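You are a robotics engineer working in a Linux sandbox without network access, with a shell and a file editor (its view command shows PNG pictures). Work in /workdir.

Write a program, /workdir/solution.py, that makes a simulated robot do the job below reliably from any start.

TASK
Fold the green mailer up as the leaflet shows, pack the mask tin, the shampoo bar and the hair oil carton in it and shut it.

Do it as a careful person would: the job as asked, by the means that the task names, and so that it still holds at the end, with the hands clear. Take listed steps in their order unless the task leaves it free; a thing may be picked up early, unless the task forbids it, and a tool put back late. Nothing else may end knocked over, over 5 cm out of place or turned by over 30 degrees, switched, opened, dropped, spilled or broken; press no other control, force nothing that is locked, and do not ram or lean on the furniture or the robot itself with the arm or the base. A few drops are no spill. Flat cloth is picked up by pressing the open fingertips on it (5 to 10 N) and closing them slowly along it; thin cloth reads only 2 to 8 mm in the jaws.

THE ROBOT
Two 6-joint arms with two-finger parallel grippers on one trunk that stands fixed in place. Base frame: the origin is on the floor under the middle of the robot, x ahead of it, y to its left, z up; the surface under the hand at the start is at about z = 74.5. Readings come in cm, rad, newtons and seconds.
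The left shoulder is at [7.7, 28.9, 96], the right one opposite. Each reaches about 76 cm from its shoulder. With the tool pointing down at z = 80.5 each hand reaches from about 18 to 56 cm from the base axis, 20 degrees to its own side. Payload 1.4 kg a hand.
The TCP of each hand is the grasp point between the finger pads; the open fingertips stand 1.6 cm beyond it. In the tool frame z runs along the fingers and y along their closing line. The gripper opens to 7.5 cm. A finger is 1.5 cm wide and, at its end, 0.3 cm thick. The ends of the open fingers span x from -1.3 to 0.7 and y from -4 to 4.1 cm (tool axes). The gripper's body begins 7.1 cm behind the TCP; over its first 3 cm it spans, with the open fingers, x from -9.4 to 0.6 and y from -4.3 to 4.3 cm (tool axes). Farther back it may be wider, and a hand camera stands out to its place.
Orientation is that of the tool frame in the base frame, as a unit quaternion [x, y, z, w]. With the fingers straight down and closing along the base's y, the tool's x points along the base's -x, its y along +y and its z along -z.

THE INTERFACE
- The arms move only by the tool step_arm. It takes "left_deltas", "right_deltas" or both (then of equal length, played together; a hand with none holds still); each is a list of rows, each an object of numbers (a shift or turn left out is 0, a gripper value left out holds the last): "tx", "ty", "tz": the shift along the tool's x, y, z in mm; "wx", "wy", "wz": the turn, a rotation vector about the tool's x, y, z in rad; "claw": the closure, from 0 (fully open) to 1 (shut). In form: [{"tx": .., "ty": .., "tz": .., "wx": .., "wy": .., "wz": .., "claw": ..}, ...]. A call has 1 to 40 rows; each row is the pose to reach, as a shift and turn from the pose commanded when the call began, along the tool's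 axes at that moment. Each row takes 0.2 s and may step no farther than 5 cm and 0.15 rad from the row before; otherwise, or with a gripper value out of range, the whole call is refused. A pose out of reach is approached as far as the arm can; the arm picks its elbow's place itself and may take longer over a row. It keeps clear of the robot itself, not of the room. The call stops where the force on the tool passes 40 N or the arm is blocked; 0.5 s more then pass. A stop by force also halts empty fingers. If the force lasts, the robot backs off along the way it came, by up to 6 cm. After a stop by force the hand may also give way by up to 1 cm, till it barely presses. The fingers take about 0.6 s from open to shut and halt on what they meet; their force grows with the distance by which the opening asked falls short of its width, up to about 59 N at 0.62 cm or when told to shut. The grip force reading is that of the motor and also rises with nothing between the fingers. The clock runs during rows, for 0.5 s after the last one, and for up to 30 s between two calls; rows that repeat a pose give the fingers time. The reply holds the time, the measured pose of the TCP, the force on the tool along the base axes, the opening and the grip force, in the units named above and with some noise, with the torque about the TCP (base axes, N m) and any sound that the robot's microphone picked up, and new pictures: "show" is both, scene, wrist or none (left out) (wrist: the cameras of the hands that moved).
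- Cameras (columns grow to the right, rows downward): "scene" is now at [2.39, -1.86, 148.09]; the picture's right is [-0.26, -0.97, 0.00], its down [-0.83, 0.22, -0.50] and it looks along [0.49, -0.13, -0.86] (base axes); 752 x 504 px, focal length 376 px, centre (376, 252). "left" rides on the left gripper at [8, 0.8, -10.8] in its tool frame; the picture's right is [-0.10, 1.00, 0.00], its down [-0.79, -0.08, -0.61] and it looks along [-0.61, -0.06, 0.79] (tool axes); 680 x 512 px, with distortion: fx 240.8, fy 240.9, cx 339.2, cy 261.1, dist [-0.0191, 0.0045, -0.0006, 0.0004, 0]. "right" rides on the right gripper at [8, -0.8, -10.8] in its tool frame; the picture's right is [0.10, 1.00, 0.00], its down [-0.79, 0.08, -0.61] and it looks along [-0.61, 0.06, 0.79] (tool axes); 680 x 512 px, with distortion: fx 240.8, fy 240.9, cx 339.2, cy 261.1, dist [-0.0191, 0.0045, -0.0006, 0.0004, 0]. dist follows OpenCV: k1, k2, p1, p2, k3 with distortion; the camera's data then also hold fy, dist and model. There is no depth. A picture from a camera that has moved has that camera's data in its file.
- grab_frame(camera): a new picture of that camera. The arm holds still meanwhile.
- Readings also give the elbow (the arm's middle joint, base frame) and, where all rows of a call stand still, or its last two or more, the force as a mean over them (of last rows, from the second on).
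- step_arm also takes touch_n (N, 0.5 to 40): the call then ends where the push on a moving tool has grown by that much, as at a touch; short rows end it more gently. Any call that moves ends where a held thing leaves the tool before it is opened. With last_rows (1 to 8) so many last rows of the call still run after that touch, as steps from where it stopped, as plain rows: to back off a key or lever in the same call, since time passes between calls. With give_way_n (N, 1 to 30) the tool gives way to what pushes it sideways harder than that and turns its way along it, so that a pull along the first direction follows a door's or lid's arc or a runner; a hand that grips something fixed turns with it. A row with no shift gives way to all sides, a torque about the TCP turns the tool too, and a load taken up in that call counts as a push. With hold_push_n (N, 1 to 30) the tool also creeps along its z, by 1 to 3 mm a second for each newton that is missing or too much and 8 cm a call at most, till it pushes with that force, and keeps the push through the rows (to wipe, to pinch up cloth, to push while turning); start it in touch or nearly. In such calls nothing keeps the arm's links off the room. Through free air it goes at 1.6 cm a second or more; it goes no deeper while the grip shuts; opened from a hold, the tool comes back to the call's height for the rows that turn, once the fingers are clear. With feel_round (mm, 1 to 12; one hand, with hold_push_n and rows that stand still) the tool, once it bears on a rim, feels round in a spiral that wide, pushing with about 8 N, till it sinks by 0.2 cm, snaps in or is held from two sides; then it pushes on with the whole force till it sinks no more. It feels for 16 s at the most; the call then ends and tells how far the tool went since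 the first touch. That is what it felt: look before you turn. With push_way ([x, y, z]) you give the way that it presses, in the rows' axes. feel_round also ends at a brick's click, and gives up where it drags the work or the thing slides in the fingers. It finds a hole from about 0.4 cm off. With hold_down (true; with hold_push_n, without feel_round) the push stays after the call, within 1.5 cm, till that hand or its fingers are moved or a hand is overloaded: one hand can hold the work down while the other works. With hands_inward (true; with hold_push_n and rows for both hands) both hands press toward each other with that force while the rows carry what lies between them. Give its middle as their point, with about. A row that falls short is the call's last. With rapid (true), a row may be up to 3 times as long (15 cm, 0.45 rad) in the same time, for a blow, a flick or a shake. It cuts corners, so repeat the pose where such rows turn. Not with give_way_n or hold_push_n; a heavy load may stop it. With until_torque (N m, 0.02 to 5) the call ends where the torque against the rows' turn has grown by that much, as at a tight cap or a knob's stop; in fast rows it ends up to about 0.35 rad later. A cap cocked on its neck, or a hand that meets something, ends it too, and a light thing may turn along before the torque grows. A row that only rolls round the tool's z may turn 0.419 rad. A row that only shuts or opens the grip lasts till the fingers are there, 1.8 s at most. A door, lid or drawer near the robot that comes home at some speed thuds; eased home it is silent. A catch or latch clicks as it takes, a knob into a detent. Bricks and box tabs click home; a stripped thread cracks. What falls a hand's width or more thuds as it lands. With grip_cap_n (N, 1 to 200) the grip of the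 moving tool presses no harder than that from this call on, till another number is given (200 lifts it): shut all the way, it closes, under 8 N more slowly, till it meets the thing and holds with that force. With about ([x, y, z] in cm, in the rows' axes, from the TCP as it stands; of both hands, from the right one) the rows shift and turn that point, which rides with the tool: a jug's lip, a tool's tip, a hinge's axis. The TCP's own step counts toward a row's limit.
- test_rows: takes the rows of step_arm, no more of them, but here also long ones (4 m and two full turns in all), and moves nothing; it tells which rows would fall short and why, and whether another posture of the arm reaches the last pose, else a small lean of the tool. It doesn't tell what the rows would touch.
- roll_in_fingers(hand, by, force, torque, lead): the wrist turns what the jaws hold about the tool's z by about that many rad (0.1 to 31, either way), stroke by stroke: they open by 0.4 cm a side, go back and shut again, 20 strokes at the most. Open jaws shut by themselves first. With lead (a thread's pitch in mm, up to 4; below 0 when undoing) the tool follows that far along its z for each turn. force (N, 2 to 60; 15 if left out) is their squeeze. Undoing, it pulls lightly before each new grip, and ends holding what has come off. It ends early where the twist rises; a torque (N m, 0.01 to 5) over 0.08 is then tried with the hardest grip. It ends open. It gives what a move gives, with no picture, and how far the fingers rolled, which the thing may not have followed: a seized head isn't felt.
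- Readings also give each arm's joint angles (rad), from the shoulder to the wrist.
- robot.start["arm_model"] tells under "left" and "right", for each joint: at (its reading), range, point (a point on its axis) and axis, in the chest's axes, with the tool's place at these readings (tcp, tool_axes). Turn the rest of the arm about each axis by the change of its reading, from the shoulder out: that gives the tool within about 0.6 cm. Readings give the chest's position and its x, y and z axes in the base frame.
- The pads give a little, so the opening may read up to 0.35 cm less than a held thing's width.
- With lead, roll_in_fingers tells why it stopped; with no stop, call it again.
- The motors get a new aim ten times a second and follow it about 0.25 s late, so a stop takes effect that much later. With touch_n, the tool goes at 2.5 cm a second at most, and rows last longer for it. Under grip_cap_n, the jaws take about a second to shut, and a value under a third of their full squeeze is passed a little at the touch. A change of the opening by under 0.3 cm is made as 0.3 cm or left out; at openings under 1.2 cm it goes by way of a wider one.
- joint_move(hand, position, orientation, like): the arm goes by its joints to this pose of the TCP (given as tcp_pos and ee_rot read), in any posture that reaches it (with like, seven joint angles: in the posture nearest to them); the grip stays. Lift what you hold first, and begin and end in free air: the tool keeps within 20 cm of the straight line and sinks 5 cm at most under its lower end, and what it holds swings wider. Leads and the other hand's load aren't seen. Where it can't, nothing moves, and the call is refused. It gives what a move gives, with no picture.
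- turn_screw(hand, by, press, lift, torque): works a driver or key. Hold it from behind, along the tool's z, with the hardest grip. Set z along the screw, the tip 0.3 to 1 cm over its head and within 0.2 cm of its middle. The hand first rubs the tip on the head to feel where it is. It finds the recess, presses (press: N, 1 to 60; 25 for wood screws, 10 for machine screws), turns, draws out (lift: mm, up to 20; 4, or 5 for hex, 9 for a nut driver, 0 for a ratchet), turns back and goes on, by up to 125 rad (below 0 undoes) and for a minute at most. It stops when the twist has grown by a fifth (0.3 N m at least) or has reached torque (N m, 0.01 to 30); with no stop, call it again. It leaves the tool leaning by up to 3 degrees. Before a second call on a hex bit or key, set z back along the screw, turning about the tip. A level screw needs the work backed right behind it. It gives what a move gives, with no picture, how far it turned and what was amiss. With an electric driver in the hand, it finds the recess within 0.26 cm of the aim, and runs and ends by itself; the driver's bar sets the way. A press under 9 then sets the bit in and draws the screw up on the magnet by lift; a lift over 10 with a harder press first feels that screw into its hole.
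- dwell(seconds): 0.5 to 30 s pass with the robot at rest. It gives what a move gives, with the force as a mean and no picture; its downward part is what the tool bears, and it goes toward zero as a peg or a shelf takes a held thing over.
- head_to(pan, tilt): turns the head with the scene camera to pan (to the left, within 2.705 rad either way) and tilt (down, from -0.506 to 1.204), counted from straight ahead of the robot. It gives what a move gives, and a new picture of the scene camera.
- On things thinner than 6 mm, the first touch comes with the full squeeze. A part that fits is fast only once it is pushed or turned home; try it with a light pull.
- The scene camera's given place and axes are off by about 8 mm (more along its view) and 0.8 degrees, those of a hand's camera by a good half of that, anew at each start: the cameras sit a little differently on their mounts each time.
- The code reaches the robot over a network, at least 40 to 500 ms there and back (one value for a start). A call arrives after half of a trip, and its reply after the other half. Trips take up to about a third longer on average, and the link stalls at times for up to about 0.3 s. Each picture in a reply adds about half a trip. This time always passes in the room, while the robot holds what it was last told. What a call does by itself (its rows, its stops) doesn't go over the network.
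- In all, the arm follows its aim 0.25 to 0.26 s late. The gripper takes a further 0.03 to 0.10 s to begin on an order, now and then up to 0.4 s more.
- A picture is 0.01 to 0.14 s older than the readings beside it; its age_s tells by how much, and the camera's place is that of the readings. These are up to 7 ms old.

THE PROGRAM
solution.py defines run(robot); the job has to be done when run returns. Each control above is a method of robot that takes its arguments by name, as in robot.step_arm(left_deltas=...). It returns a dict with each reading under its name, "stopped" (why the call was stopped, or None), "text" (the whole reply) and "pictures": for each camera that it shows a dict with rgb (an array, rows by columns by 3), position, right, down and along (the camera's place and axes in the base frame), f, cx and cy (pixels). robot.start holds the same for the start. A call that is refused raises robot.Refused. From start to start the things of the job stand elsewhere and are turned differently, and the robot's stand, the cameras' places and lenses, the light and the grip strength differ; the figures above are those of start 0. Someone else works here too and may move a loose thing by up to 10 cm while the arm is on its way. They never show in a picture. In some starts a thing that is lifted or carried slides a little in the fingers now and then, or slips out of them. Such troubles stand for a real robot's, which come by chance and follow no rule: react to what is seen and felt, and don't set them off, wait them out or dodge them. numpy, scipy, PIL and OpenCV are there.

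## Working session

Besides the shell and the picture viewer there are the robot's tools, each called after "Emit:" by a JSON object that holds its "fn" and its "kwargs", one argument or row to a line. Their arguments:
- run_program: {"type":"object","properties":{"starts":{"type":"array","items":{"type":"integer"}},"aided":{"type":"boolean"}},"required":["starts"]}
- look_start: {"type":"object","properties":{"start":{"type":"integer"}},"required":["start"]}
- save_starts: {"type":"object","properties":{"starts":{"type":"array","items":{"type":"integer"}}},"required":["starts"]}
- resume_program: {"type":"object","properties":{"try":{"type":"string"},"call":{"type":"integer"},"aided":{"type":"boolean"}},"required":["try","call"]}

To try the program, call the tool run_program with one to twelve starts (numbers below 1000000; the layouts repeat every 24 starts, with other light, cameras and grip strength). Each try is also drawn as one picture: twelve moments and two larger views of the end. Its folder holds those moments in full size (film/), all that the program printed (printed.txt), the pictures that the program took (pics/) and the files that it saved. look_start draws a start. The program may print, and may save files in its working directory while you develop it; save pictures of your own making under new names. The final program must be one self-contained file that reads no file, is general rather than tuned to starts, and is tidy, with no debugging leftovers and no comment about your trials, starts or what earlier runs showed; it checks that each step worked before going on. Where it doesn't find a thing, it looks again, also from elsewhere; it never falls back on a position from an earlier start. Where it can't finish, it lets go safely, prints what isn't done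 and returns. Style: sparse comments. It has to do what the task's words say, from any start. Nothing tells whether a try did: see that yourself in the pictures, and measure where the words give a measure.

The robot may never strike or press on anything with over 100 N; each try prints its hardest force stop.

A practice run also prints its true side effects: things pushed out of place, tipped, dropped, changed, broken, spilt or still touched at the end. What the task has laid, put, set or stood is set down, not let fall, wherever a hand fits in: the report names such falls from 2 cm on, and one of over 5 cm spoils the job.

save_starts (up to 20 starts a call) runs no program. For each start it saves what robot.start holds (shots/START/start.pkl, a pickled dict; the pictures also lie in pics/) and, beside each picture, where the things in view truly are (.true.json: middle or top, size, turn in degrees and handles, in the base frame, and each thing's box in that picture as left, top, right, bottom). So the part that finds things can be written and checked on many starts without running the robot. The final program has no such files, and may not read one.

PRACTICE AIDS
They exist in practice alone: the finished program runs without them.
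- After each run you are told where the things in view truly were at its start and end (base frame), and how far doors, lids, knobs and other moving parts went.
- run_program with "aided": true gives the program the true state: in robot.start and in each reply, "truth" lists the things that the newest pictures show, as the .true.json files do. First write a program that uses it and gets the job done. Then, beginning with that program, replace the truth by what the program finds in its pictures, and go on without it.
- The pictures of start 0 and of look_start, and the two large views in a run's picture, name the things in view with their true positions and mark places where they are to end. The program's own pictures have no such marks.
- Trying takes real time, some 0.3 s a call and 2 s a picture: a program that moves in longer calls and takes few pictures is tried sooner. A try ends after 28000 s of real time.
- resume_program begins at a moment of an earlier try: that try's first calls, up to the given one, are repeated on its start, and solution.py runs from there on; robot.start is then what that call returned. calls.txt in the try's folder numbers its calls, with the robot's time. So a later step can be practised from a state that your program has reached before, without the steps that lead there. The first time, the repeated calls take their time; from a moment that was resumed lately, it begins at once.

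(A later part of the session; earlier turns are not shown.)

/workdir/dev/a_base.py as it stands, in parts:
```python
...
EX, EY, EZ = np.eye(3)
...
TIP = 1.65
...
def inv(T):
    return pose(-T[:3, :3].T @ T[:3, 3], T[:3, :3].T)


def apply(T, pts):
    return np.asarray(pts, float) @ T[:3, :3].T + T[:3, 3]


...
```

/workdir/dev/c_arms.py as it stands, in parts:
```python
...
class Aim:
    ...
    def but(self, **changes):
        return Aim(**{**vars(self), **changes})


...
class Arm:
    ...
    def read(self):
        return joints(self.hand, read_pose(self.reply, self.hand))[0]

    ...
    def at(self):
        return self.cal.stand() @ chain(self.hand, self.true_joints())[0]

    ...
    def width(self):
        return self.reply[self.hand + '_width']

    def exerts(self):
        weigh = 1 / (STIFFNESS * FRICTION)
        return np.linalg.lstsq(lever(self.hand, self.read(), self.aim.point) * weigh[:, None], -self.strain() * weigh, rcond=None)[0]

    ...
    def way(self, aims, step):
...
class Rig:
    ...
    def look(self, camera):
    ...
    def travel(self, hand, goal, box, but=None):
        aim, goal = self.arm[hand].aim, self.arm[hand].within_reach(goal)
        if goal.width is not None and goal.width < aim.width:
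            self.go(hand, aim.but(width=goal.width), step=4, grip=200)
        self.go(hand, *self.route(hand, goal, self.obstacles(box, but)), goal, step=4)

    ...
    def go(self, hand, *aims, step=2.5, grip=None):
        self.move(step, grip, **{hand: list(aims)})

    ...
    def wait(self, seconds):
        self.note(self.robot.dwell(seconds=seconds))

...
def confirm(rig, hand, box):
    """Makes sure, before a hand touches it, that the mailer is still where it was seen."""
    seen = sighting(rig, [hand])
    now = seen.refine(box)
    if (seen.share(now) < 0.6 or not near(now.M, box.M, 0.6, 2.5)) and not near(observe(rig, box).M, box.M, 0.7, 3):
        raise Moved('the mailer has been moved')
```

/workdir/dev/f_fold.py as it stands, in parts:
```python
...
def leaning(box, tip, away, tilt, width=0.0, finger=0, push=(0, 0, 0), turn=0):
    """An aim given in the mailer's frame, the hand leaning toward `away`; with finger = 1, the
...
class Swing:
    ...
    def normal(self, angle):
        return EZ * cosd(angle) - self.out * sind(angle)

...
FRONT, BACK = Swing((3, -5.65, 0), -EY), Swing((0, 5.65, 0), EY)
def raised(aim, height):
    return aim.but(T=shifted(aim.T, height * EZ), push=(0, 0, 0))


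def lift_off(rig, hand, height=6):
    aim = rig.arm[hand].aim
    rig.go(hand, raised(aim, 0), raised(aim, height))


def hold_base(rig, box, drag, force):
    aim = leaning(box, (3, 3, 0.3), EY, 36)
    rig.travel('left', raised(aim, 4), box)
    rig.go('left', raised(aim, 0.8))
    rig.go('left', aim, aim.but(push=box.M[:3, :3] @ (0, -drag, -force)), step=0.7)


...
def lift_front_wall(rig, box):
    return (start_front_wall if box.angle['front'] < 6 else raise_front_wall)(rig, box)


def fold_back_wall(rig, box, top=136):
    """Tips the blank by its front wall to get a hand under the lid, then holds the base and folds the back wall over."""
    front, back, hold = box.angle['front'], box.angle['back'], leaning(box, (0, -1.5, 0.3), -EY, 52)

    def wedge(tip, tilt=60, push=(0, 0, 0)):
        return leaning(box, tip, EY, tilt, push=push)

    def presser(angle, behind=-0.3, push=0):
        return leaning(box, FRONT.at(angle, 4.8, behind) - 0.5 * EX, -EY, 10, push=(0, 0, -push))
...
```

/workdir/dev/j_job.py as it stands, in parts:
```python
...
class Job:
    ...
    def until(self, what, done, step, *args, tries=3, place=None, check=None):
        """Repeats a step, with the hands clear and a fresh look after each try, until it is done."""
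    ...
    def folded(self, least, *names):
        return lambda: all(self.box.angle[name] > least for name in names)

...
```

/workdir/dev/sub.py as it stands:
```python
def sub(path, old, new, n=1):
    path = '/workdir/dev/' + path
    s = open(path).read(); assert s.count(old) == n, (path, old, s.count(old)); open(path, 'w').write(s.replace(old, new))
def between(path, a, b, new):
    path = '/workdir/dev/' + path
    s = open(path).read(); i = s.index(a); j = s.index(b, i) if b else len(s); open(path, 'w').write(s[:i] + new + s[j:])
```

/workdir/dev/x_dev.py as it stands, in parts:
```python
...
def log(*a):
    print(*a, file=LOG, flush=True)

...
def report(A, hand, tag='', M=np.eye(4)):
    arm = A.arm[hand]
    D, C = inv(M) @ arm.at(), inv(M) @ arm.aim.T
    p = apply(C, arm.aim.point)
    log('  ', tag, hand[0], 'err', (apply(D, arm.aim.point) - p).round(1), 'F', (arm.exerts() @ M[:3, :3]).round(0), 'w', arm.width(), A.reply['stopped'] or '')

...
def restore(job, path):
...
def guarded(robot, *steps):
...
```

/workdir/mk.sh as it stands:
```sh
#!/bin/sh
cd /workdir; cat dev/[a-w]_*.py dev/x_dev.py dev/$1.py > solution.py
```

```bash
cd /workdir && cat runs/061_start12/log.txt; cat dev/mont.py; python3 dev/mont.py 3 0.62 runs/061_start12/v_a.png runs/061_start12/v_c14.png runs/061_start12/v_e12.png
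```

```text
a tips [[2.72, -12.63, 0.67], [2.21, -11.25, 0.93]] z [-0.07  0.16 -0.99] F [ 0. -0.  1.] FW -0.0 L [ 2.88  2.76 -0.09] [2.9, 3.7, 18.8]
b tips [[2.77, -12.6, -0.22], [2.27, -11.21, 0.03]] z [-0.07  0.16 -0.99] F [ 0. -0. -4.] FW -0.0 L [ 2.87  2.76 -0.09] [3.7, 2.8, 18.3]
c4 tips [[2.84, -12.1, -0.2], [2.33, -10.67, 0.05]] z [-0.07  0.15 -0.99] F [ 0.  5. -5.] FW -0.0 L [ 2.87  2.76 -0.09] [2.9, 3.8, 18.2]
c7 tips [[2.85, -12.04, -0.18], [2.34, -10.59, 0.08]] z [-0.07  0.15 -0.99] F [ 0.  7. -5.] FW -0.0 L [ 2.87  2.76 -0.09] [2.7, 3.3, 19.4]
c10 tips [[2.84, -12.02, -0.18], [2.32, -10.53, 0.08]] z [-0.07  0.15 -0.99] F [ 1. 10. -5.] FW -0.0 L [ 2.87  2.77 -0.09] [2.4, 3.3, 18.2]
c14 tips [[2.8, -11.94, -0.21], [2.28, -10.43, 0.06]] z [-0.07  0.15 -0.99] F [ 1. 14. -5.] FW 0.0 L [ 2.87  2.77 -0.09] [2.2, 3.6, 17.8]
d tips [[2.84, -11.93, -0.13], [2.32, -10.42, 0.14]] z [-0.07  0.15 -0.99] F [ 0. 14. -0.] FW 0.0 L [ 2.87  2.78 -0.09] [1.8, 5.7, 18.9]
e4 tips [[2.88, -11.91, 0.09], [2.36, -10.4, 0.36]] z [-0.07  0.15 -0.99] F [ 0. 14.  1.] FW 1.2 L [ 2.87  2.79 -0.09] [1.6, 4.6, 19.2]
e8 tips [[2.92, -11.87, 0.53], [2.4, -10.37, 0.8]] z [-0.07  0.15 -0.99] F [ 0. 14.  1.] FW 5.4 L [ 2.88  2.81 -0.09] [1.2, 6.0, 18.7]
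e12 tips [[2.91, -11.81, 0.84], [2.39, -10.3, 1.1]] z [-0.07  0.15 -0.99] F [ 0. 14.  1.] FW 8.2 L [ 2.89  2.83 -0.09] [1.1, 5.5, 19.5]
FINISHED 506.1
import sys, cv2, numpy as np, glob
def mont(files, out, cols=2, scale=1.0):
    ims=[]
    for f in files:
        im=cv2.imread(f) if isinstance(f,str) else f
        im=cv2.resize(im,None,fx=scale,fy=scale,interpolation=cv2.INTER_AREA if scale<1 else cv2.INTER_CUBIC)
        if isinstance(f,str): cv2.putText(im,f.split('/')[-1][:-4],(4,16),0,0.5,(0,0,255),1)
        ims.append(im)
    H=max(i.shape[0] for i in ims);W=max(i.shape[1] for i in ims)
    rows=(len(ims)+cols-1)//cols
    M=np.zeros((H*rows,W*cols,3),np.uint8)
    for k,i in enumerate(ims): M[k//cols*H:k//cols*H+i.shape[0],k%cols*W:k%cols*W+i.shape[1]]=i
    cv2.imwrite(out,M)
if __name__=='__main__':
    mont(sys.argv[3:],'/workdir/tmp/m.png',int(sys.argv[1]),float(sys.argv[2]))
```

```bash
cd /workdir && cat > dev/e2.py <<'EOF'


def state(rig, box, tag):
    arm = rig.arm['right']
    D = inv(box.M) @ arm.at()
    rig.robot.truth = {}
    v = rig.look('scene')
    T = rig.robot.truth
    fw = T.get('green mailer front wall', {}).get('now')
    w = arm.width()
    tips = apply(D, [[0, -w / 2, TIP], [0, w / 2, TIP]])
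    log(tag, 'tips', tips.round(2).tolist(), 'z', D[:3, 2].round(2), 'F', (arm.exerts() @ box.M[:3, :3]).round(0), 'FW', fw, 'L', apply(inv(box.M) @ rig.arm['left'].at(), [0, 0, TIP]).round(2), rig.reply['left_wrist_force'])

def exp(job):
    restore(job, '060_start12/cp_222')
    rig, box = job.rig, job.box
    def finger(tip, push=(0, 0, 0)):
        return leaning(box, tip, -EY, 10, 1.5, 1, push, turn=20)
    start, edge = FRONT.at(0, 7.05), FRONT.at(0, 6.05)
    rig.travel('right', finger(start + 6 * EZ), box)
    rig.go('right', finger(start + 0.7 * EZ))
    hold_base(rig, box, 6, 19)
    for trial, (s1, s2) in enumerate([(0.7, 0.7), (0.7, 0.7), (0.7, 0.25), (0.25, 0.7), (0.25, 0.25), (0.7, 0.7)]):
        log('trial', s1, s2)
        try:
            rig.go('right', finger(start), finger(start, (0, 0, -5)), finger(edge, (0, 4, -5)), finger(edge, (0, 14, -5)), step=s1)
            state(rig, box, 'c')
            rig.go('right', finger(edge, (0, 14, 0)), *[finger(FRONT.at(a, 6.05), (0, 14, 0.5 - a / 20)) for a in (12,)], step=s2)
            state(rig, box, 'e')
        except Trouble as t:
            log('T', t)
            rig.go('right', raised(rig.arm['right'].aim, 2))
            lift_off(rig, 'left', 2)
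            hold_base(rig, box, 6, 19)
        rig.go('right', finger(FRONT.at(20, 6.5)), finger(FRONT.at(20, 7.5)), finger(start + 0.7 * EZ))

def run(robot):
    guarded(robot, exp)
EOF
./mk.sh e2
```

```text
(no output)
```

Emit:
{"fn": "resume_program", "kwargs": {
  "try": "060_start12",
  "call": 222,
  "aided": true
}}

```text
start 12: the program ran to its end; ended at 562 s after 37 calls; force stops 0; side effects: mailer is still touched; picture: runs/062_start12/film.png
truly, at the start (base frame, cm): green mailer middle [39.8, -6.8, 74.6], turned -137.0 degrees; mask tin middle [37.5, -36.4, 75.7], turned 110.0 degrees; green mailer inside top [40.1, -7.1, 74.8], turned -137.0 degrees; shampoo bar middle [30.3, 17.2, 75.5], turned 12.0 degrees; hair oil carton middle [43.0, 27.8, 75.6], turned -85.0 degrees; green mailer right back ear middle [36.8, -21.3, 74.6], turned to 0.0 degrees (shut 90.0, open 0.0); green mailer right outer wall middle [30.2, -15.6, 74.6], turned to -0.0 degrees (shut 90.0, open 0.0); green mailer right wall top middle [27.7, -18.0, 74.6], turned to 0.0 degrees (shut 90.0, open 0.0); green mailer right inner wall middle [25.1, -20.3, 74.6], turned to 0.0 degrees (shut 90.0, open 0.0); green mailer left front ear middle [42.8, 7.7, 74.6], turned to -0.0 degrees (shut 90.0, open 0.0); green mailer front wall middle [33.9, -0.3, 74.6], turned to 0.0 degrees (shut 90.0, open 0.0); green mailer right lid wing middle [43.5, -27.1, 74.6], turned to 0.0 degrees (shut 90.0, open 0.0); green mailer back wall middle [45.8, -13.3, 74.6], turned to -0.0 degrees (shut 90.0, open 0.0); green mailer right front ear middle [25.1, -8.5, 74.6], turned to -0.0 degrees (shut 90.0, open 0.0); green mailer lid middle [51.6, -19.6, 74.6], turned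 to -0.0 degrees (shut 90.0, open 0.0); green mailer left outer wall middle [49.4, 2.0, 74.6], turned to -0.0 degrees (shut 90.0, open 0.0)
truly, at the end (base frame, cm): green mailer middle [40.8, -7.1, 74.6], turned -3.0 degrees; mask tin middle [45.8, -44.6, 75.7], turned 99.0 degrees; green mailer inside top [40.8, -6.7, 74.8], turned -3.0 degrees; shampoo bar middle [34.5, 42.2, 75.5], turned 113.0 degrees; hair oil carton middle [48.0, 42.3, 75.6], turned -74.0 degrees; green mailer front wall middle [40.4, -15.9, 74.7], turned to -0.0 degrees (shut 90.0, open 0.0); green mailer back wall middle [41.2, 1.7, 74.7], turned to 0.1 degrees (shut 90.0, open 0.0); green mailer right back ear middle [53.2, 1.0, 74.7], turned to 0.2 degrees (shut 90.0, open 0.0); green mailer right front ear middle [52.4, -16.3, 74.7], turned to 0.0 degrees (shut 90.0, open 0.0); green mailer right outer wall middle [53.8, -7.7, 74.7], turned to 0.1 degrees (shut 90.0, open 0.0); green mailer lid middle [41.6, 10.3, 74.7], turned to -0.1 degrees (shut 90.0, open 0.0); green mailer right wall top middle [57.3, -7.8, 74.7], turned to -0.2 degrees (shut 90.0, open 0.0); green mailer left front ear middle [28.4, -15.2, 74.7], turned to 0.1 degrees (shut 90.0, open 0.0); green mailer left back ear middle [29.2, 2.1, 74.7], turned to 0.5 degrees (shut 90.0, open 0.0); green mailer right lid wing middle [52.6, 9.9, 74.7], turned to 0.1 degrees (shut 90.0, open 0.0); green mailer left outer wall middle [27.8, -6.5, 74.7], turned to 0.5 degrees (shut 90.0, open 0.0)
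truly, parts that move: green mailer right back ear turns from 90 (shut) to 0 (open) degrees: 0 at the start, 0 to 0.2 on the way, 0.2 at the end; green mailer right outer wall turns from 90 (shut) to 0 (open) degrees: -0 at the start, -0 to 0.1 on the way, 0.1 at the end; green mailer right wall top turns from 90 (shut) to 0 (open) degrees: 0 at the start, -0.2 to 0 on the way, -0.2 at the end; green mailer right inner wall turns from 90 (shut) to 0 (open) degrees: 0 at the start, 0 to 0.1 on the way, 0.1 at the end; green mailer left front ear turns from 90 (shut) to 0 (open) degrees: -0 at the start, -0 to 0.1 on the way, 0.1 at the end; green mailer front wall turns from 90 (shut) to 0 (open) degrees: 0 at the start, 0 to 8.7 on the way, -0 at the end; green mailer right lid wing turns from 90 (shut) to 0 (open) degrees: 0 at the start, 0 to 0.2 on the way, 0.1 at the end; green mailer back wall turns from 90 (shut) to 0 (open) degrees: -0 at the start, -0 to 0.2 on the way, 0.1 at the end
```

```bash
cd /workdir && cat runs/062_start12/log.txt | cut -c1-200
```

```text
trial 0.7 0.7
c tips [[2.77, -11.94, -0.18], [2.25, -10.43, 0.09]] z [-0.07  0.15 -0.99] F [ 1. 14. -5.] FW -0.0 L [ 2.86  2.8  -0.1 ] [2.1, 4.3, 18.1]
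e tips [[3.04, -11.64, 0.89], [2.51, -10.15, 1.16]] z [-0.06  0.16 -0.99] F [-0. 14.  1.] FW 8.5 L [ 2.91  2.97 -0.08] [0.9, 4.8, 18.2]
trial 0.7 0.7
c tips [[2.88, -11.72, -0.19], [2.36, -10.22, 0.08]] z [-0.06  0.16 -0.99] F [ 0. 14. -4.] FW -0.0 L [ 2.91  2.97 -0.08] [2.0, 4.7, 19.7]
e tips [[2.93, -11.68, 0.82], [2.41, -10.18, 1.09]] z [-0.07  0.15 -0.99] F [ 0. 14.  0.] FW 7.9 L [ 2.91  2.97 -0.08] [1.0, 5.3, 19.9]
trial 0.7 0.25
c tips [[2.82, -11.7, -0.15], [2.3, -10.2, 0.12]] z [-0.07  0.16 -0.99] F [ 1. 14. -5.] FW -0.0 L [ 2.91  2.98 -0.08] [0.9, 5.0, 18.5]
e tips [[2.88, -11.65, 0.89], [2.36, -10.15, 1.17]] z [-0.07  0.16 -0.99] F [ 0. 14.  1.] FW 8.7 L [ 2.91  2.99 -0.08] [0.9, 5.2, 18.9]
trial 0.25 0.7
c tips [[2.82, -11.71, -0.15], [2.29, -10.21, 0.13]] z [-0.07  0.16 -0.98] F [ 1. 14. -5.] FW 0.0 L [ 2.91  2.99 -0.08] [0.9, 5.7, 18.9]
e tips [[2.89, -11.63, 0.76], [2.37, -10.13, 1.04]] z [-0.07  0.16 -0.98] F [ 0. 13.  2.] FW 8.2 L [ 2.91  2.99 -0.08] [0.8, 5.0, 19.2]
trial 0.25 0.25
c tips [[2.82, -11.7, -0.16], [2.3, -10.2, 0.11]] z [-0.07  0.16 -0.98] F [ 1. 14. -5.] FW 0.0 L [ 2.92  2.99 -0.08] [1.4, 4.5, 19.1]
e tips [[2.85, -11.61, 0.83], [2.33, -10.11, 1.12]] z [-0.07  0.16 -0.98] F [ 0. 13.  1.] FW 8.3 L [ 2.91  3.   -0.08] [0.4, 4.6, 20.3]
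trial 0.7 0.7
c tips [[2.84, -11.66, -0.14], [2.31, -10.17, 0.13]] z [-0.07  0.16 -0.99] F [ 1. 14. -5.] FW -0.0 L [ 2.9   3.   -0.09] [-0.5, 7.1, 18.3]
e tips [[2.92, -11.6, 0.82], [2.4, -10.1, 1.1]] z [-0.06  0.16 -0.99] F [-0. 13.  2.] FW 8.3 L [ 2.9   3.02 -0.09] [-0.9, 6.1, 19.5]
FINISHED 561.6
```

```bash
cd /workdir && cat > dev/e2.py <<'EOF'


def state(rig, box, tag):
    arm = rig.arm['right']
    D = inv(box.M) @ arm.at()
    rig.robot.truth = {}
    v = rig.look('scene')
    T = rig.robot.truth
    fw = T.get('green mailer front wall', {}).get('now')
    log(tag, 'tip', apply(D, arm.aim.point).round(2), 'z', D[:3, 2].round(2), 'F', (arm.exerts() @ box.M[:3, :3]).round(0), 'FW', fw, 'L', apply(inv(box.M) @ rig.arm['left'].at(), [0, 0, TIP]).round(2), rig.reply['left_wrist_force'])

def exp(job):
    restore(job, '060_start12/cp_222')
    rig, box = job.rig, job.box
    def finger(tip, push=(0, 0, 0)):
        return leaning(box, tip, -EY, 10, 1.5, 1, push, turn=20)
    def ramp(tip, push=(0, 0, 0)):
        return leaning(box, tip, -EY, 30, 3, 1, push)
    start, edge = FRONT.at(0, 7.05), FRONT.at(0, 6.05)
    rig.travel('right', finger(start + 6 * EZ), box)
    rig.go('right', finger(start + 0.7 * EZ))
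    hold_base(rig, box, 6, 19)
    for top in (15, 18, 21, 24):
        log('trial', top)
        rig.go('right', finger(start), finger(start, (0, 0, -5)), finger(edge, (0, 4, -5)), finger(edge, (0, 14, -5)), step=0.7)
        rig.go('right', finger(edge, (0, 14, 0)), *[finger(FRONT.at(a, 6.05), (0, 14, 0.5 - a / 20)) for a in (12, top)], step=0.7)
        state(rig, box, 'up')
        rig.wait(3)
        state(rig, box, 'held')
        rig.go('right', finger(FRONT.at(top, 6.5)), finger(FRONT.at(top, 8)), ramp(FRONT.at(6, 7.5)))
        state(rig, box, 'free')
        rig.go('right', ramp(FRONT.at(1, 7.3), (0, 0, -2)), ramp(FRONT.at(0, 5.8), (0, 3, -2)), step=0.5)
        state(rig, box, 'ramp')
        rig.go('right', ramp(FRONT.at(3, 7.5)), finger(start + 0.7 * EZ))

def run(robot):
    guarded(robot, exp)
EOF
./mk.sh e2
```

```text
(no output)
```

Emit:
{"fn": "resume_program", "kwargs": {
  "try": "060_start12",
  "call": 222,
  "aided": true
}}

```text
start 12: the program ran to its end; ended at 572 s after 45 calls; force stops 0; side effects: mailer is still touched; picture: runs/063_start12/film.png
truly, at the start (base frame, cm): green mailer middle [39.8, -6.8, 74.6], turned -137.0 degrees; mask tin middle [37.5, -36.4, 75.7], turned 110.0 degrees; green mailer inside top [40.1, -7.1, 74.8], turned -137.0 degrees; shampoo bar middle [30.3, 17.2, 75.5], turned 12.0 degrees; hair oil carton middle [43.0, 27.8, 75.6], turned -85.0 degrees; green mailer right back ear middle [36.8, -21.3, 74.6], turned to 0.0 degrees (shut 90.0, open 0.0); green mailer right outer wall middle [30.2, -15.6, 74.6], turned to -0.0 degrees (shut 90.0, open 0.0); green mailer right wall top middle [27.7, -18.0, 74.6], turned to 0.0 degrees (shut 90.0, open 0.0); green mailer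 right inner wall middle [25.1, -20.3, 74.6], turned to 0.0 degrees (shut 90.0, open 0.0); green mailer left front ear middle [42.8, 7.7, 74.6], turned to -0.0 degrees (shut 90.0, open 0.0); green mailer front wall middle [33.9, -0.3, 74.6], turned to 0.0 degrees (shut 90.0, open 0.0); green mailer right lid wing middle [43.5, -27.1, 74.6], turned to 0.0 degrees (shut 90.0, open 0.0); green mailer back wall middle [45.8, -13.3, 74.6], turned to -0.0 degrees (shut 90.0, open 0.0); green mailer right front ear middle [25.1, -8.5, 74.6], turned to -0.0 degrees (shut 90.0, open 0.0); green mailer lid middle [51.6, -19.6, 74.6], turned to -0.0 degrees (shut 90.0, open 0.0); green mailer left outer wall middle [49.4, 2.0, 74.6], turned to -0.0 degrees (shut 90.0, open 0.0)
truly, at the end (base frame, cm): green mailer middle [40.8, -7.2, 74.6], turned -3.0 degrees; mask tin middle [45.8, -44.6, 75.7], turned 99.0 degrees; green mailer inside top [40.8, -6.8, 74.8], turned -3.0 degrees; shampoo bar middle [34.5, 42.2, 75.5], turned 113.0 degrees; hair oil carton middle [48.0, 42.3, 75.6], turned -74.0 degrees; green mailer front wall middle [40.4, -16.0, 75.0], turned to 6.1 degrees (shut 90.0, open 0.0); green mailer back wall middle [41.2, 1.6, 74.6], turned to 0.0 degrees (shut 90.0, open 0.0); green mailer right back ear middle [53.2, 0.8, 74.7], turned to 0.1 degrees (shut 90.0, open 0.0); green mailer right front ear middle [52.3, -16.4, 75.0], turned to 0.0 degrees (shut 90.0, open 0.0); green mailer right outer wall middle [53.8, -7.9, 74.7], turned to 0.0 degrees (shut 90.0, open 0.0); green mailer lid middle [41.6, 10.2, 74.7], turned to -0.0 degrees (shut 90.0, open 0.0); green mailer right wall top middle [57.2, -8.0, 74.7], turned to -0.1 degrees (shut 90.0, open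 0.0); green mailer left front ear middle [28.4, -15.3, 75.0], turned to 0.1 degrees (shut 90.0, open 0.0); green mailer left back ear middle [29.2, 2.0, 74.7], turned to 0.2 degrees (shut 90.0, open 0.0); green mailer right lid wing middle [52.6, 9.7, 74.7], turned to 0.1 degrees (shut 90.0, open 0.0); green mailer left outer wall middle [27.8, -6.6, 74.6], turned to 0.0 degrees (shut 90.0, open 0.0)
truly, parts that move: green mailer right back ear turns from 90 (shut) to 0 (open) degrees: 0 at the start, 0 to 0.1 on the way, 0.1 at the end; green mailer right outer wall turns from 90 (shut) to 0 (open) degrees: -0 at the start, -0 to -0 on the way, 0 at the end; green mailer right wall top turns from 90 (shut) to 0 (open) degrees: 0 at the start, -0.1 to 0 on the way, -0.1 at the end; green mailer right inner wall turns from 90 (shut) to 0 (open) degrees: 0 at the start, 0 to 0.1 on the way, 0.1 at the end; green mailer left front ear turns from 90 (shut) to 0 (open) degrees: -0 at the start, -0 to 0.1 on the way, 0.1 at the end; green mailer front wall turns from 90 (shut) to 0 (open) degrees: 0 at the start, 0 to 19.8 on the way, 6.1 at the end; green mailer right lid wing turns from 90 (shut) to 0 (open) degrees: 0 at the start, 0 to 0.2 on the way, 0.1 at the end; green mailer back wall turns from 90 (shut) to 0 (open) degrees: -0 at the start, -0 to -0 on the way, 0 at the end
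```

```bash
cd /workdir && cat runs/063_start12/log.txt | cut -c1-200
```

```text
trial 15
up tip [  2.82 -11.77   1.04] z [-0.07  0.15 -0.99] F [ 0. 14.  2.] FW 10.1 L [ 2.9   2.84 -0.09] [1.5, 6.5, 19.9]
held tip [  2.84 -11.74   1.06] z [-0.07  0.15 -0.99] F [ 0. 14.  2.] FW 10.3 L [ 2.89  2.87 -0.08] [0.8, 4.1, 19.1]
free tip [  2.96 -12.51   1.26] z [-0.    0.5  -0.86] F [ 0.  0. -0.] FW -0.0 L [ 2.9   2.86 -0.08] [2.8, 4.5, 18.3]
ramp tip [  2.82 -11.78  -0.06] z [-0.01  0.5  -0.87] F [ 0.  4. -3.] FW -0.0 L [ 2.9   2.86 -0.08] [2.4, 4.6, 17.9]
trial 18
up tip [  3.   -11.68   1.36] z [-0.06  0.16 -0.99] F [-0. 14.  1.] FW 12.6 L [ 2.89  2.88 -0.09] [0.9, 5.0, 19.1]
held tip [  3.   -11.64   1.33] z [-0.06  0.16 -0.99] F [-0. 14.  1.] FW 12.8 L [ 2.9   2.9  -0.08] [1.2, 6.0, 19.2]
free tip [  2.94 -12.38   1.15] z [ 0.    0.5  -0.87] F [-0. -0.  1.] FW -0.0 L [ 2.89  2.89 -0.09] [0.9, 5.3, 18.3]
ramp tip [  2.75 -11.75  -0.04] z [-0.01  0.5  -0.87] F [ 0.  4. -3.] FW -0.0 L [ 2.9   2.89 -0.08] [1.4, 3.7, 18.0]
trial 21
up tip [  2.91 -11.55   1.64] z [-0.07  0.15 -0.99] F [ 0. 14. -0.] FW 16.1 L [ 2.9   2.91 -0.08] [1.2, 6.2, 19.0]
held tip [  2.92 -11.49   1.72] z [-0.07  0.15 -0.99] F [ 0. 14. -0.] FW 16.4 L [ 2.89  2.92 -0.09] [0.2, 5.4, 18.9]
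free tip [  2.9  -12.21   1.2 ] z [-0.    0.5  -0.86] F [-0. -1.  1.] FW 3.0 L [ 2.89  2.91 -0.09] [0.7, 5.8, 17.9]
ramp tip [  2.74 -11.64  -0.08] z [-0.01  0.5  -0.86] F [ 0.  3. -2.] FW 2.8 L [ 2.9   2.91 -0.08] [1.2, 3.7, 17.2]
trial 24
up tip [  2.78 -11.4    2.02] z [-0.07  0.15 -0.99] F [ 0. 14.  1.] FW 19.5 L [ 2.9   2.93 -0.08] [0.2, 5.7, 19.8]
held tip [  2.8  -11.38   2.03] z [-0.07  0.16 -0.99] F [ 0. 14.  1.] FW 19.8 L [ 2.9   2.95 -0.09] [0.2, 5.3, 18.3]
free tip [  2.93 -12.72   1.08] z [-0.    0.5  -0.87] F [ 0.  1. -0.] FW 5.9 L [ 2.9   2.93 -0.08] [0.9, 6.4, 18.2]
ramp tip [  2.86 -11.41  -0.07] z [-0.    0.5  -0.87] F [ 0.  3. -1.] FW 5.9 L [ 2.9   2.93 -0.09] [1.0, 4.6, 18.4]
FINISHED 572.0
```

```bash
cd /workdir && cat dev/sub.py && python3 - <<'EOF'
exec(open('dev/sub.py').read())
between('dev/f_fold.py', 'def hold_base(', 'def fold_back_wall(', '''def lift_front_wall(rig, box, first=24):
    """Butts the flat front wall's edge hard enough to carry it up a little by friction, then gets a finger under it and lifts it half way."""
    def butt(angle, radius, push=(0, 0, 0)):
        return leaning(box, FRONT.at(angle, radius), -EY, 10, 1.5, 1, push, turn=20)

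    def ramp(angle, radius, push=(0, 0, 0), behind=0.0):
        return leaning(box, FRONT.at(angle, radius, behind), -EY, 35, 2.5, 1, push)
    flat, hold = box.angle['front'] < 7, leaning(box, (3, 3, 0.3), EY, 36)
    rig.travel('right', raised(butt(0, 7.05), 6) if flat else ramp(25, 9.5), box)
    confirm(rig, 'right', box)
    rig.travel('left', raised(hold, 4), box)
    rig.go('left', raised(hold, 0.8))
    rig.go('left', hold, hold.but(push=box.M[:3, :3] @ (0, -6, -19)), step=0.7)
    if flat:
        rig.go('right', raised(butt(0, 7.05), 0.7))
        rig.go('right', butt(0, 7.05), butt(0, 7.05, (0, 0, -5)), butt(0, 6.05, (0, 4, -5)), butt(0, 6.05, (0, 14, -5)), step=0.7)
        rig.go('right', *[butt(a, 6.05, (0, 14, 0.5 - a / 20)) for a in (0, first / 2, first)], step=0.5)
        report(rig, 'right', 'flick', box.M)
        rig.go('right', butt(first, 6.05, (0, 10, 0)), butt(first / 2, 6.05, (0, 6, 0)), butt(first / 2, 7.5), step=0.7)
    rig.go('right', ramp(6, 7.5))
    rig.go('right', ramp(1, 7.3, (0, 0, -2)), ramp(0, 5.8, (0, 3, -2)), ramp(5, 4.6, (0, 4, 0)),
           *[ramp(a, 5, 4.5 * FRONT.normal(a), 0.15) for a in (20, 40, 60, 75, 88)], step=0.7)
    report(rig, 'right', 'raise', box.M)
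    rig.go('right', ramp(60, 5, behind=0.15), ramp(35, 8.5), ramp(60, 12), step=1.5)
    lift_off(rig, 'left')
    return box.folded({'front': 40})


''')
EOF
cat > dev/e2.py <<'EOF'


def exp(job):
    restore(job, '060_start12/cp_222')
    job.until('lift', job.folded(28, 'front'), lift_front_wall, 20)

def run(robot):
    guarded(robot, exp)
EOF
./mk.sh e2; grep -n "def fold_back_wall" -B3 dev/f_fold.py
```

```text
def sub(path, old, new, n=1):
    path = '/workdir/dev/' + path
    s = open(path).read(); assert s.count(old) == n, (path, old, s.count(old)); open(path, 'w').write(s.replace(old, new))
def between(path, a, b, new):
    path = '/workdir/dev/' + path
    s = open(path).read(); i = s.index(a); j = s.index(b, i) if b else len(s); open(path, 'w').write(s[:i] + new + s[j:])
80-    return (start_front_wall if box.angle['front'] < 6 else raise_front_wall)(rig, box)
81-
82-
83:def fold_back_wall(rig, box, top=136):Traceback (most recent call last):
  File "<stdin>", line 2, in <module>
  File "<string>", line 6, in between
FileNotFoundError: [Errno 2] No such file or directory: '/workdir/dev/dev/f_fold.py'
```

Emit:
{"fn": "resume_program", "kwargs": {
  "try": "060_start12",
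  "call": 222,
  "aided": true
}}

```text
start 12: the program ran to its end; ended at 472 s after 0 calls; force stops 0; side effects: none; picture: runs/064_start12/film.png
truly, at the start (base frame, cm): green mailer middle [39.8, -6.8, 74.6], turned -137.0 degrees; mask tin middle [37.5, -36.4, 75.7], turned 110.0 degrees; green mailer inside top [40.1, -7.1, 74.8], turned -137.0 degrees; shampoo bar middle [30.3, 17.2, 75.5], turned 12.0 degrees; hair oil carton middle [43.0, 27.8, 75.6], turned -85.0 degrees; green mailer right back ear middle [36.8, -21.3, 74.6], turned to 0.0 degrees (shut 90.0, open 0.0); green mailer right outer wall middle [30.2, -15.6, 74.6], turned to -0.0 degrees (shut 90.0, open 0.0); green mailer right wall top middle [27.7, -18.0, 74.6], turned to 0.0 degrees (shut 90.0, open 0.0); green mailer right inner wall middle [25.1, -20.3, 74.6], turned to 0.0 degrees (shut 90.0, open 0.0); green mailer left front ear middle [42.8, 7.7, 74.6], turned to -0.0 degrees (shut 90.0, open 0.0); green mailer front wall middle [33.9, -0.3, 74.6], turned to 0.0 degrees (shut 90.0, open 0.0); green mailer right lid wing middle [43.5, -27.1, 74.6], turned to 0.0 degrees (shut 90.0, open 0.0); green mailer back wall middle [45.8, -13.3, 74.6], turned to -0.0 degrees (shut 90.0, open 0.0); green mailer right front ear middle [25.1, -8.5, 74.6], turned to -0.0 degrees (shut 90.0, open 0.0); green mailer lid middle [51.6, -19.6, 74.6], turned to -0.0 degrees (shut 90.0, open 0.0); green mailer left outer wall middle [49.4, 2.0, 74.6], turned to -0.0 degrees (shut 90.0, open 0.0)
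truly, at the end (base frame, cm): green mailer middle [40.7, -7.3, 74.6], turned -3.0 degrees; mask tin middle [45.8, -44.6, 75.7], turned 99.0 degrees; green mailer inside top [40.7, -6.9, 74.8], turned -3.0 degrees; shampoo bar middle [34.5, 42.2, 75.5], turned 113.0 degrees; hair oil carton middle [48.0, 42.3, 75.6], turned -74.0 degrees; green mailer left front ear middle [28.2, -15.3, 74.7], turned to 0.1 degrees (shut 90.0, open 0.0); green mailer tuck flap middle [42.2, 18.3, 74.7], turned to 0.0 degrees (shut 90.0, open 0.0); green mailer front wall middle [40.2, -16.1, 74.6], turned to 0.0 degrees (shut 90.0, open 0.0); green mailer left lid wing middle [30.7, 10.7, 74.7], turned to 0.1 degrees (shut 90.0, open 0.0); green mailer lid middle [41.7, 10.1, 74.7], turned to -0.0 degrees (shut 90.0, open 0.0); green mailer left outer wall middle [27.7, -6.6, 74.7], turned to 0.0 degrees (shut 90.0, open 0.0); green mailer left wall top middle [24.2, -6.4, 74.7], turned to 0.2 degrees (shut 90.0, open 0.0); green mailer left inner wall middle [20.8, -6.2, 74.7], turned to -0.0 degrees (shut 90.0, open 0.0); green mailer left back ear middle [29.2, 2.0, 74.7], turned to 0.2 degrees (shut 90.0, open 0.0); green mailer right front ear middle [52.2, -16.7, 74.7], turned to 0.0 degrees (shut 90.0, open 0.0); green mailer back wall middle [41.2, 1.5, 74.7], turned to 0.0 degrees (shut 90.0, open 0.0)
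truly, parts that move: green mailer right back ear turns from 90 (shut) to 0 (open) degrees: 0 at the start, 0 to 0 on the way, 0 at the end; green mailer right outer wall turns from 90 (shut) to 0 (open) degrees: -0 at the start, -0 to -0 on the way, -0 at the end; green mailer right wall top turns from 90 (shut) to 0 (open) degrees: 0 at the start, 0 to 0 on the way, 0 at the end; green mailer right inner wall turns from 90 (shut) to 0 (open) degrees: 0 at the start, 0 to 0 on the way, 0 at the end; green mailer left front ear turns from 90 (shut) to 0 (open) degrees: -0 at the start, -0 to 0.1 on the way, 0.1 at the end; green mailer front wall turns from 90 (shut) to 0 (open) degrees: 0 at the start, 0 to 0 on the way, 0 at the end; green mailer right lid wing turns from 90 (shut) to 0 (open) degrees: 0 at the start, 0 to 0 on the way, 0 at the end; green mailer back wall turns from 90 (shut) to 0 (open) degrees: -0 at the start, -0 to -0 on the way, 0 at the end
```

```bash
cd /workdir && cat runs/064_start12/log.txt | cut -c1-200; grep -n -B8 -A3 "171.2" runs/060_start19/calls.txt
```

```text
== lift 471.6
FAILED 471.6 Traceback (most recent call last):
  File "solution.py", line 2104, in guarded
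    for step in steps: step(job)
                       ~~~~^^^^^
  File "solution.py", line 2126, in exp
    job.until('lift', job.folded(28, 'front'), lift_front_wall, 20)
    ~~~~~~~~~^^^^^^^^^^^^^^^^^^^^^^^^^^^^^^^^^^^^^^^^^^^^^^^^^^^^^^
  File "solution.py", line 1920, in until
    self.box = step(self.rig, self.box, *args) or self.box
               ~~~~^^^^^^^^^^^^^^^^^^^^^^^^^^^
TypeError: lift_front_wall() takes 2 positional arguments but 3 were given

97-97 145.9 s grab_frame
98-98 150.4 s step_arm
99-99 153.9 s step_arm
100-100 155.1 s step_arm
101-101 158.7 s step_arm
102-102 158.8 s grab_frame
103-103 160.2 s step_arm
104-104 169.7 s step_arm
105:105 171.2 s step_arm
106-106 172.6 s step_arm
107-107 173.8 s step_arm
108-108 175.7 s step_arm
```

```bash
cd /workdir && python3 - <<'EOF'
exec(open('dev/sub.py').read())
between('f_fold.py', 'def hold_base(', 'def fold_back_wall(', '''def lift_front_wall(rig, box, first=24):
    """Butts the flat front wall's edge hard enough to carry it up a little by friction, then gets a finger under it and lifts it half way."""
    def butt(angle, radius, push=(0, 0, 0)):
        return leaning(box, FRONT.at(angle, radius), -EY, 10, 1.5, 1, push, turn=20)

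    def ramp(angle, radius, push=(0, 0, 0), behind=0.0):
        return leaning(box, FRONT.at(angle, radius, behind), -EY, 35, 2.5, 1, push)
    flat, hold = box.angle['front'] < 7, leaning(box, (3, 3, 0.3), EY, 36)
    rig.travel('right', raised(butt(0, 7.05), 6) if flat else ramp(25, 9.5), box)
    confirm(rig, 'right', box)
    rig.travel('left', raised(hold, 4), box)
    rig.go('left', raised(hold, 0.8))
    rig.go('left', hold, hold.but(push=box.M[:3, :3] @ (0, -6, -19)), step=0.7)
    if flat:
        rig.go('right', raised(butt(0, 7.05), 0.7))
        rig.go('right', butt(0, 7.05), butt(0, 7.05, (0, 0, -5)), butt(0, 6.05, (0, 4, -5)), butt(0, 6.05, (0, 14, -5)), step=0.7)
        rig.go('right', *[butt(a, 6.05, (0, 14, 0.5 - a / 20)) for a in (0, first / 2, first)], step=0.5)
        report(rig, 'right', 'flick', box.M)
        rig.go('right', butt(first, 6.05, (0, 10, 0)), butt(first / 2, 6.05, (0, 6, 0)), butt(first / 2, 7.5), step=0.7)
    rig.go('right', ramp(6, 7.5))
    rig.go('right', ramp(1, 7.3, (0, 0, -2)), ramp(0, 5.8, (0, 3, -2)), ramp(5, 4.6, (0, 4, 0)),
           *[ramp(a, 5, 4.5 * FRONT.normal(a), 0.15) for a in (20, 40, 60, 75, 88)], step=0.7)
    report(rig, 'right', 'raise', box.M)
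    rig.go('right', ramp(60, 5, behind=0.15), ramp(35, 8.5), ramp(60, 12), step=1.5)
    lift_off(rig, 'left')
    return box.folded({'front': 40})


''')
EOF
./mk.sh e2; grep -n "def lift_front_wall" dev/f_fold.py; cat dev/off.py; grep -B3 -A3 "STOP 171" runs/060_start19/log.txt | cut -c1-250; ls runs/060_start19/cp*
```

```text
39:def lift_front_wall(rig, box, first=24):
# offline stand-in: a rig with nominal arms, no robot
import os, time
exec(open('/workdir/dev/lib.py').read())
os.chdir('/workdir/tmp'); exec(open('/workdir/dev/x_dev.py').read()); log = print
class Fake:
    start = pickle.load(open('/workdir/shots/6/start.pkl', 'rb'))
A = Rig(Fake)
def put(hand, aim): A.arm[hand].aim = aim
for h in HANDS: put(h, Aim(pose([30, 34 * SIDE[h], 95], DOWN), 7.5))
      things tin [ 63.8 -26.5] e[0.2 0. ] bar [48.2 43. ] e[-0.4  0.3] carton [74.  16.5] e[-0.   0.1]
   cp 97
== bring the mailer to its place 145.6
STOP 171.2 stopped in row 5 (left hand): the force on the tool passed its limit at 40 N (the readings are from after the stop); the commanded pose is now the measured one
TROUBLE stopped in row 5 (left hand): the force on the tool passed its limit at 40 N (the readings are from after the stop); the commanded pose is now the measured one
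      obs5 q0.99 [42.7 -3.9] -28
      obs6 q0.98 [42.8 -3.7] -28
runs/060_start19/cp_117.pkl
runs/060_start19/cp_130.pkl
runs/060_start19/cp_141.pkl
runs/060_start19/cp_156.pkl
runs/060_start19/cp_170.pkl
runs/060_start19/cp_188.pkl
runs/060_start19/cp_199.pkl
runs/060_start19/cp_211.pkl
runs/060_start19/cp_222.pkl
runs/060_start19/cp_246.pkl
runs/060_start19/cp_271.pkl
runs/060_start19/cp_319.pkl
runs/060_start19/cp_347.pkl
runs/060_start19/cp_373.pkl
runs/060_start19/cp_399.pkl
runs/060_start19/cp_419.pkl
runs/060_start19/cp_439.pkl
runs/060_start19/cp_459.pkl
runs/060_start19/cp_479.pkl
runs/060_start19/cp_499.pkl
runs/060_start19/cp_519.pkl
runs/060_start19/cp_68.pkl
runs/060_start19/cp_97.pkl
```

Emit:
{"fn": "resume_program", "kwargs": {
  "try": "060_start12",
  "call": 222,
  "aided": true
}}

```text
start 12: the program ran to its end; ended at 641 s after 56 calls; force stops 0; side effects: none; picture: runs/065_start12/film.png
truly, at the start (base frame, cm): green mailer middle [39.8, -6.8, 74.6], turned -137.0 degrees; mask tin middle [37.5, -36.4, 75.7], turned 110.0 degrees; green mailer inside top [40.1, -7.1, 74.8], turned -137.0 degrees; shampoo bar middle [30.3, 17.2, 75.5], turned 12.0 degrees; hair oil carton middle [43.0, 27.8, 75.6], turned -85.0 degrees; green mailer right back ear middle [36.8, -21.3, 74.6], turned to 0.0 degrees (shut 90.0, open 0.0); green mailer right outer wall middle [30.2, -15.6, 74.6], turned to -0.0 degrees (shut 90.0, open 0.0); green mailer right wall top middle [27.7, -18.0, 74.6], turned to 0.0 degrees (shut 90.0, open 0.0); green mailer right inner wall middle [25.1, -20.3, 74.6], turned to 0.0 degrees (shut 90.0, open 0.0); green mailer left front ear middle [42.8, 7.7, 74.6], turned to -0.0 degrees (shut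 90.0, open 0.0); green mailer front wall middle [33.9, -0.3, 74.6], turned to 0.0 degrees (shut 90.0, open 0.0); green mailer right lid wing middle [43.5, -27.1, 74.6], turned to 0.0 degrees (shut 90.0, open 0.0); green mailer back wall middle [45.8, -13.3, 74.6], turned to -0.0 degrees (shut 90.0, open 0.0); green mailer right front ear middle [25.1, -8.5, 74.6], turned to -0.0 degrees (shut 90.0, open 0.0); green mailer lid middle [51.6, -19.6, 74.6], turned to -0.0 degrees (shut 90.0, open 0.0); green mailer left outer wall middle [49.4, 2.0, 74.6], turned to -0.0 degrees (shut 90.0, open 0.0)
truly, at the end (base frame, cm): green mailer middle [40.7, -7.4, 74.6], turned -3.0 degrees; mask tin middle [45.8, -44.6, 75.7], turned 99.0 degrees; green mailer inside top [40.8, -7.0, 74.8], turned -3.0 degrees; shampoo bar middle [34.5, 42.2, 75.5], turned 113.0 degrees; hair oil carton middle [48.0, 42.3, 75.6], turned -74.0 degrees; green mailer left front ear middle [28.3, -14.6, 76.7], turned to 0.1 degrees (shut 90.0, open 0.0); green mailer front wall middle [40.3, -15.3, 76.8], turned to 43.6 degrees (shut 90.0, open 0.0); green mailer tuck flap middle [42.1, 18.3, 74.6], turned to 0.0 degrees (shut 90.0, open 0.0); green mailer left lid wing middle [30.7, 10.6, 74.7], turned to 0.1 degrees (shut 90.0, open 0.0); green mailer lid middle [41.7, 10.0, 74.7], turned to -0.0 degrees (shut 90.0, open 0.0); green mailer left outer wall middle [27.8, -6.7, 74.7], turned to 0.0 degrees (shut 90.0, open 0.0); green mailer left wall top middle [24.3, -6.5, 74.7], turned to 0.2 degrees (shut 90.0, open 0.0); green mailer right front ear middle [52.3, -15.9, 76.7], turned to 0.0 degrees (shut 90.0, open 0.0); green mailer left inner wall middle [20.9, -6.3, 74.7], turned to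 -0.0 degrees (shut 90.0, open 0.0); green mailer left back ear middle [29.2, 1.9, 74.7], turned to 0.2 degrees (shut 90.0, open 0.0); green mailer back wall middle [41.2, 1.4, 74.7], turned to 0.0 degrees (shut 90.0, open 0.0)
truly, parts that move: green mailer right back ear turns from 90 (shut) to 0 (open) degrees: 0 at the start, 0 to 0.1 on the way, 0.1 at the end; green mailer right outer wall turns from 90 (shut) to 0 (open) degrees: -0 at the start, -0 to -0 on the way, 0 at the end; green mailer right wall top turns from 90 (shut) to 0 (open) degrees: 0 at the start, -0.1 to 0 on the way, -0.1 at the end; green mailer right inner wall turns from 90 (shut) to 0 (open) degrees: 0 at the start, 0 to 0.1 on the way, 0.1 at the end; green mailer left front ear turns from 90 (shut) to 0 (open) degrees: -0 at the start, -0 to 0.1 on the way, 0.1 at the end; green mailer front wall turns from 90 (shut) to 0 (open) degrees: 0 at the start, 0 to 87.6 on the way, 43.6 at the end; green mailer right lid wing turns from 90 (shut) to 0 (open) degrees: 0 at the start, 0 to 0.2 on the way, 0.1 at the end; green mailer back wall turns from 90 (shut) to 0 (open) degrees: -0 at the start, -0 to -0 on the way, 0 at the end
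```

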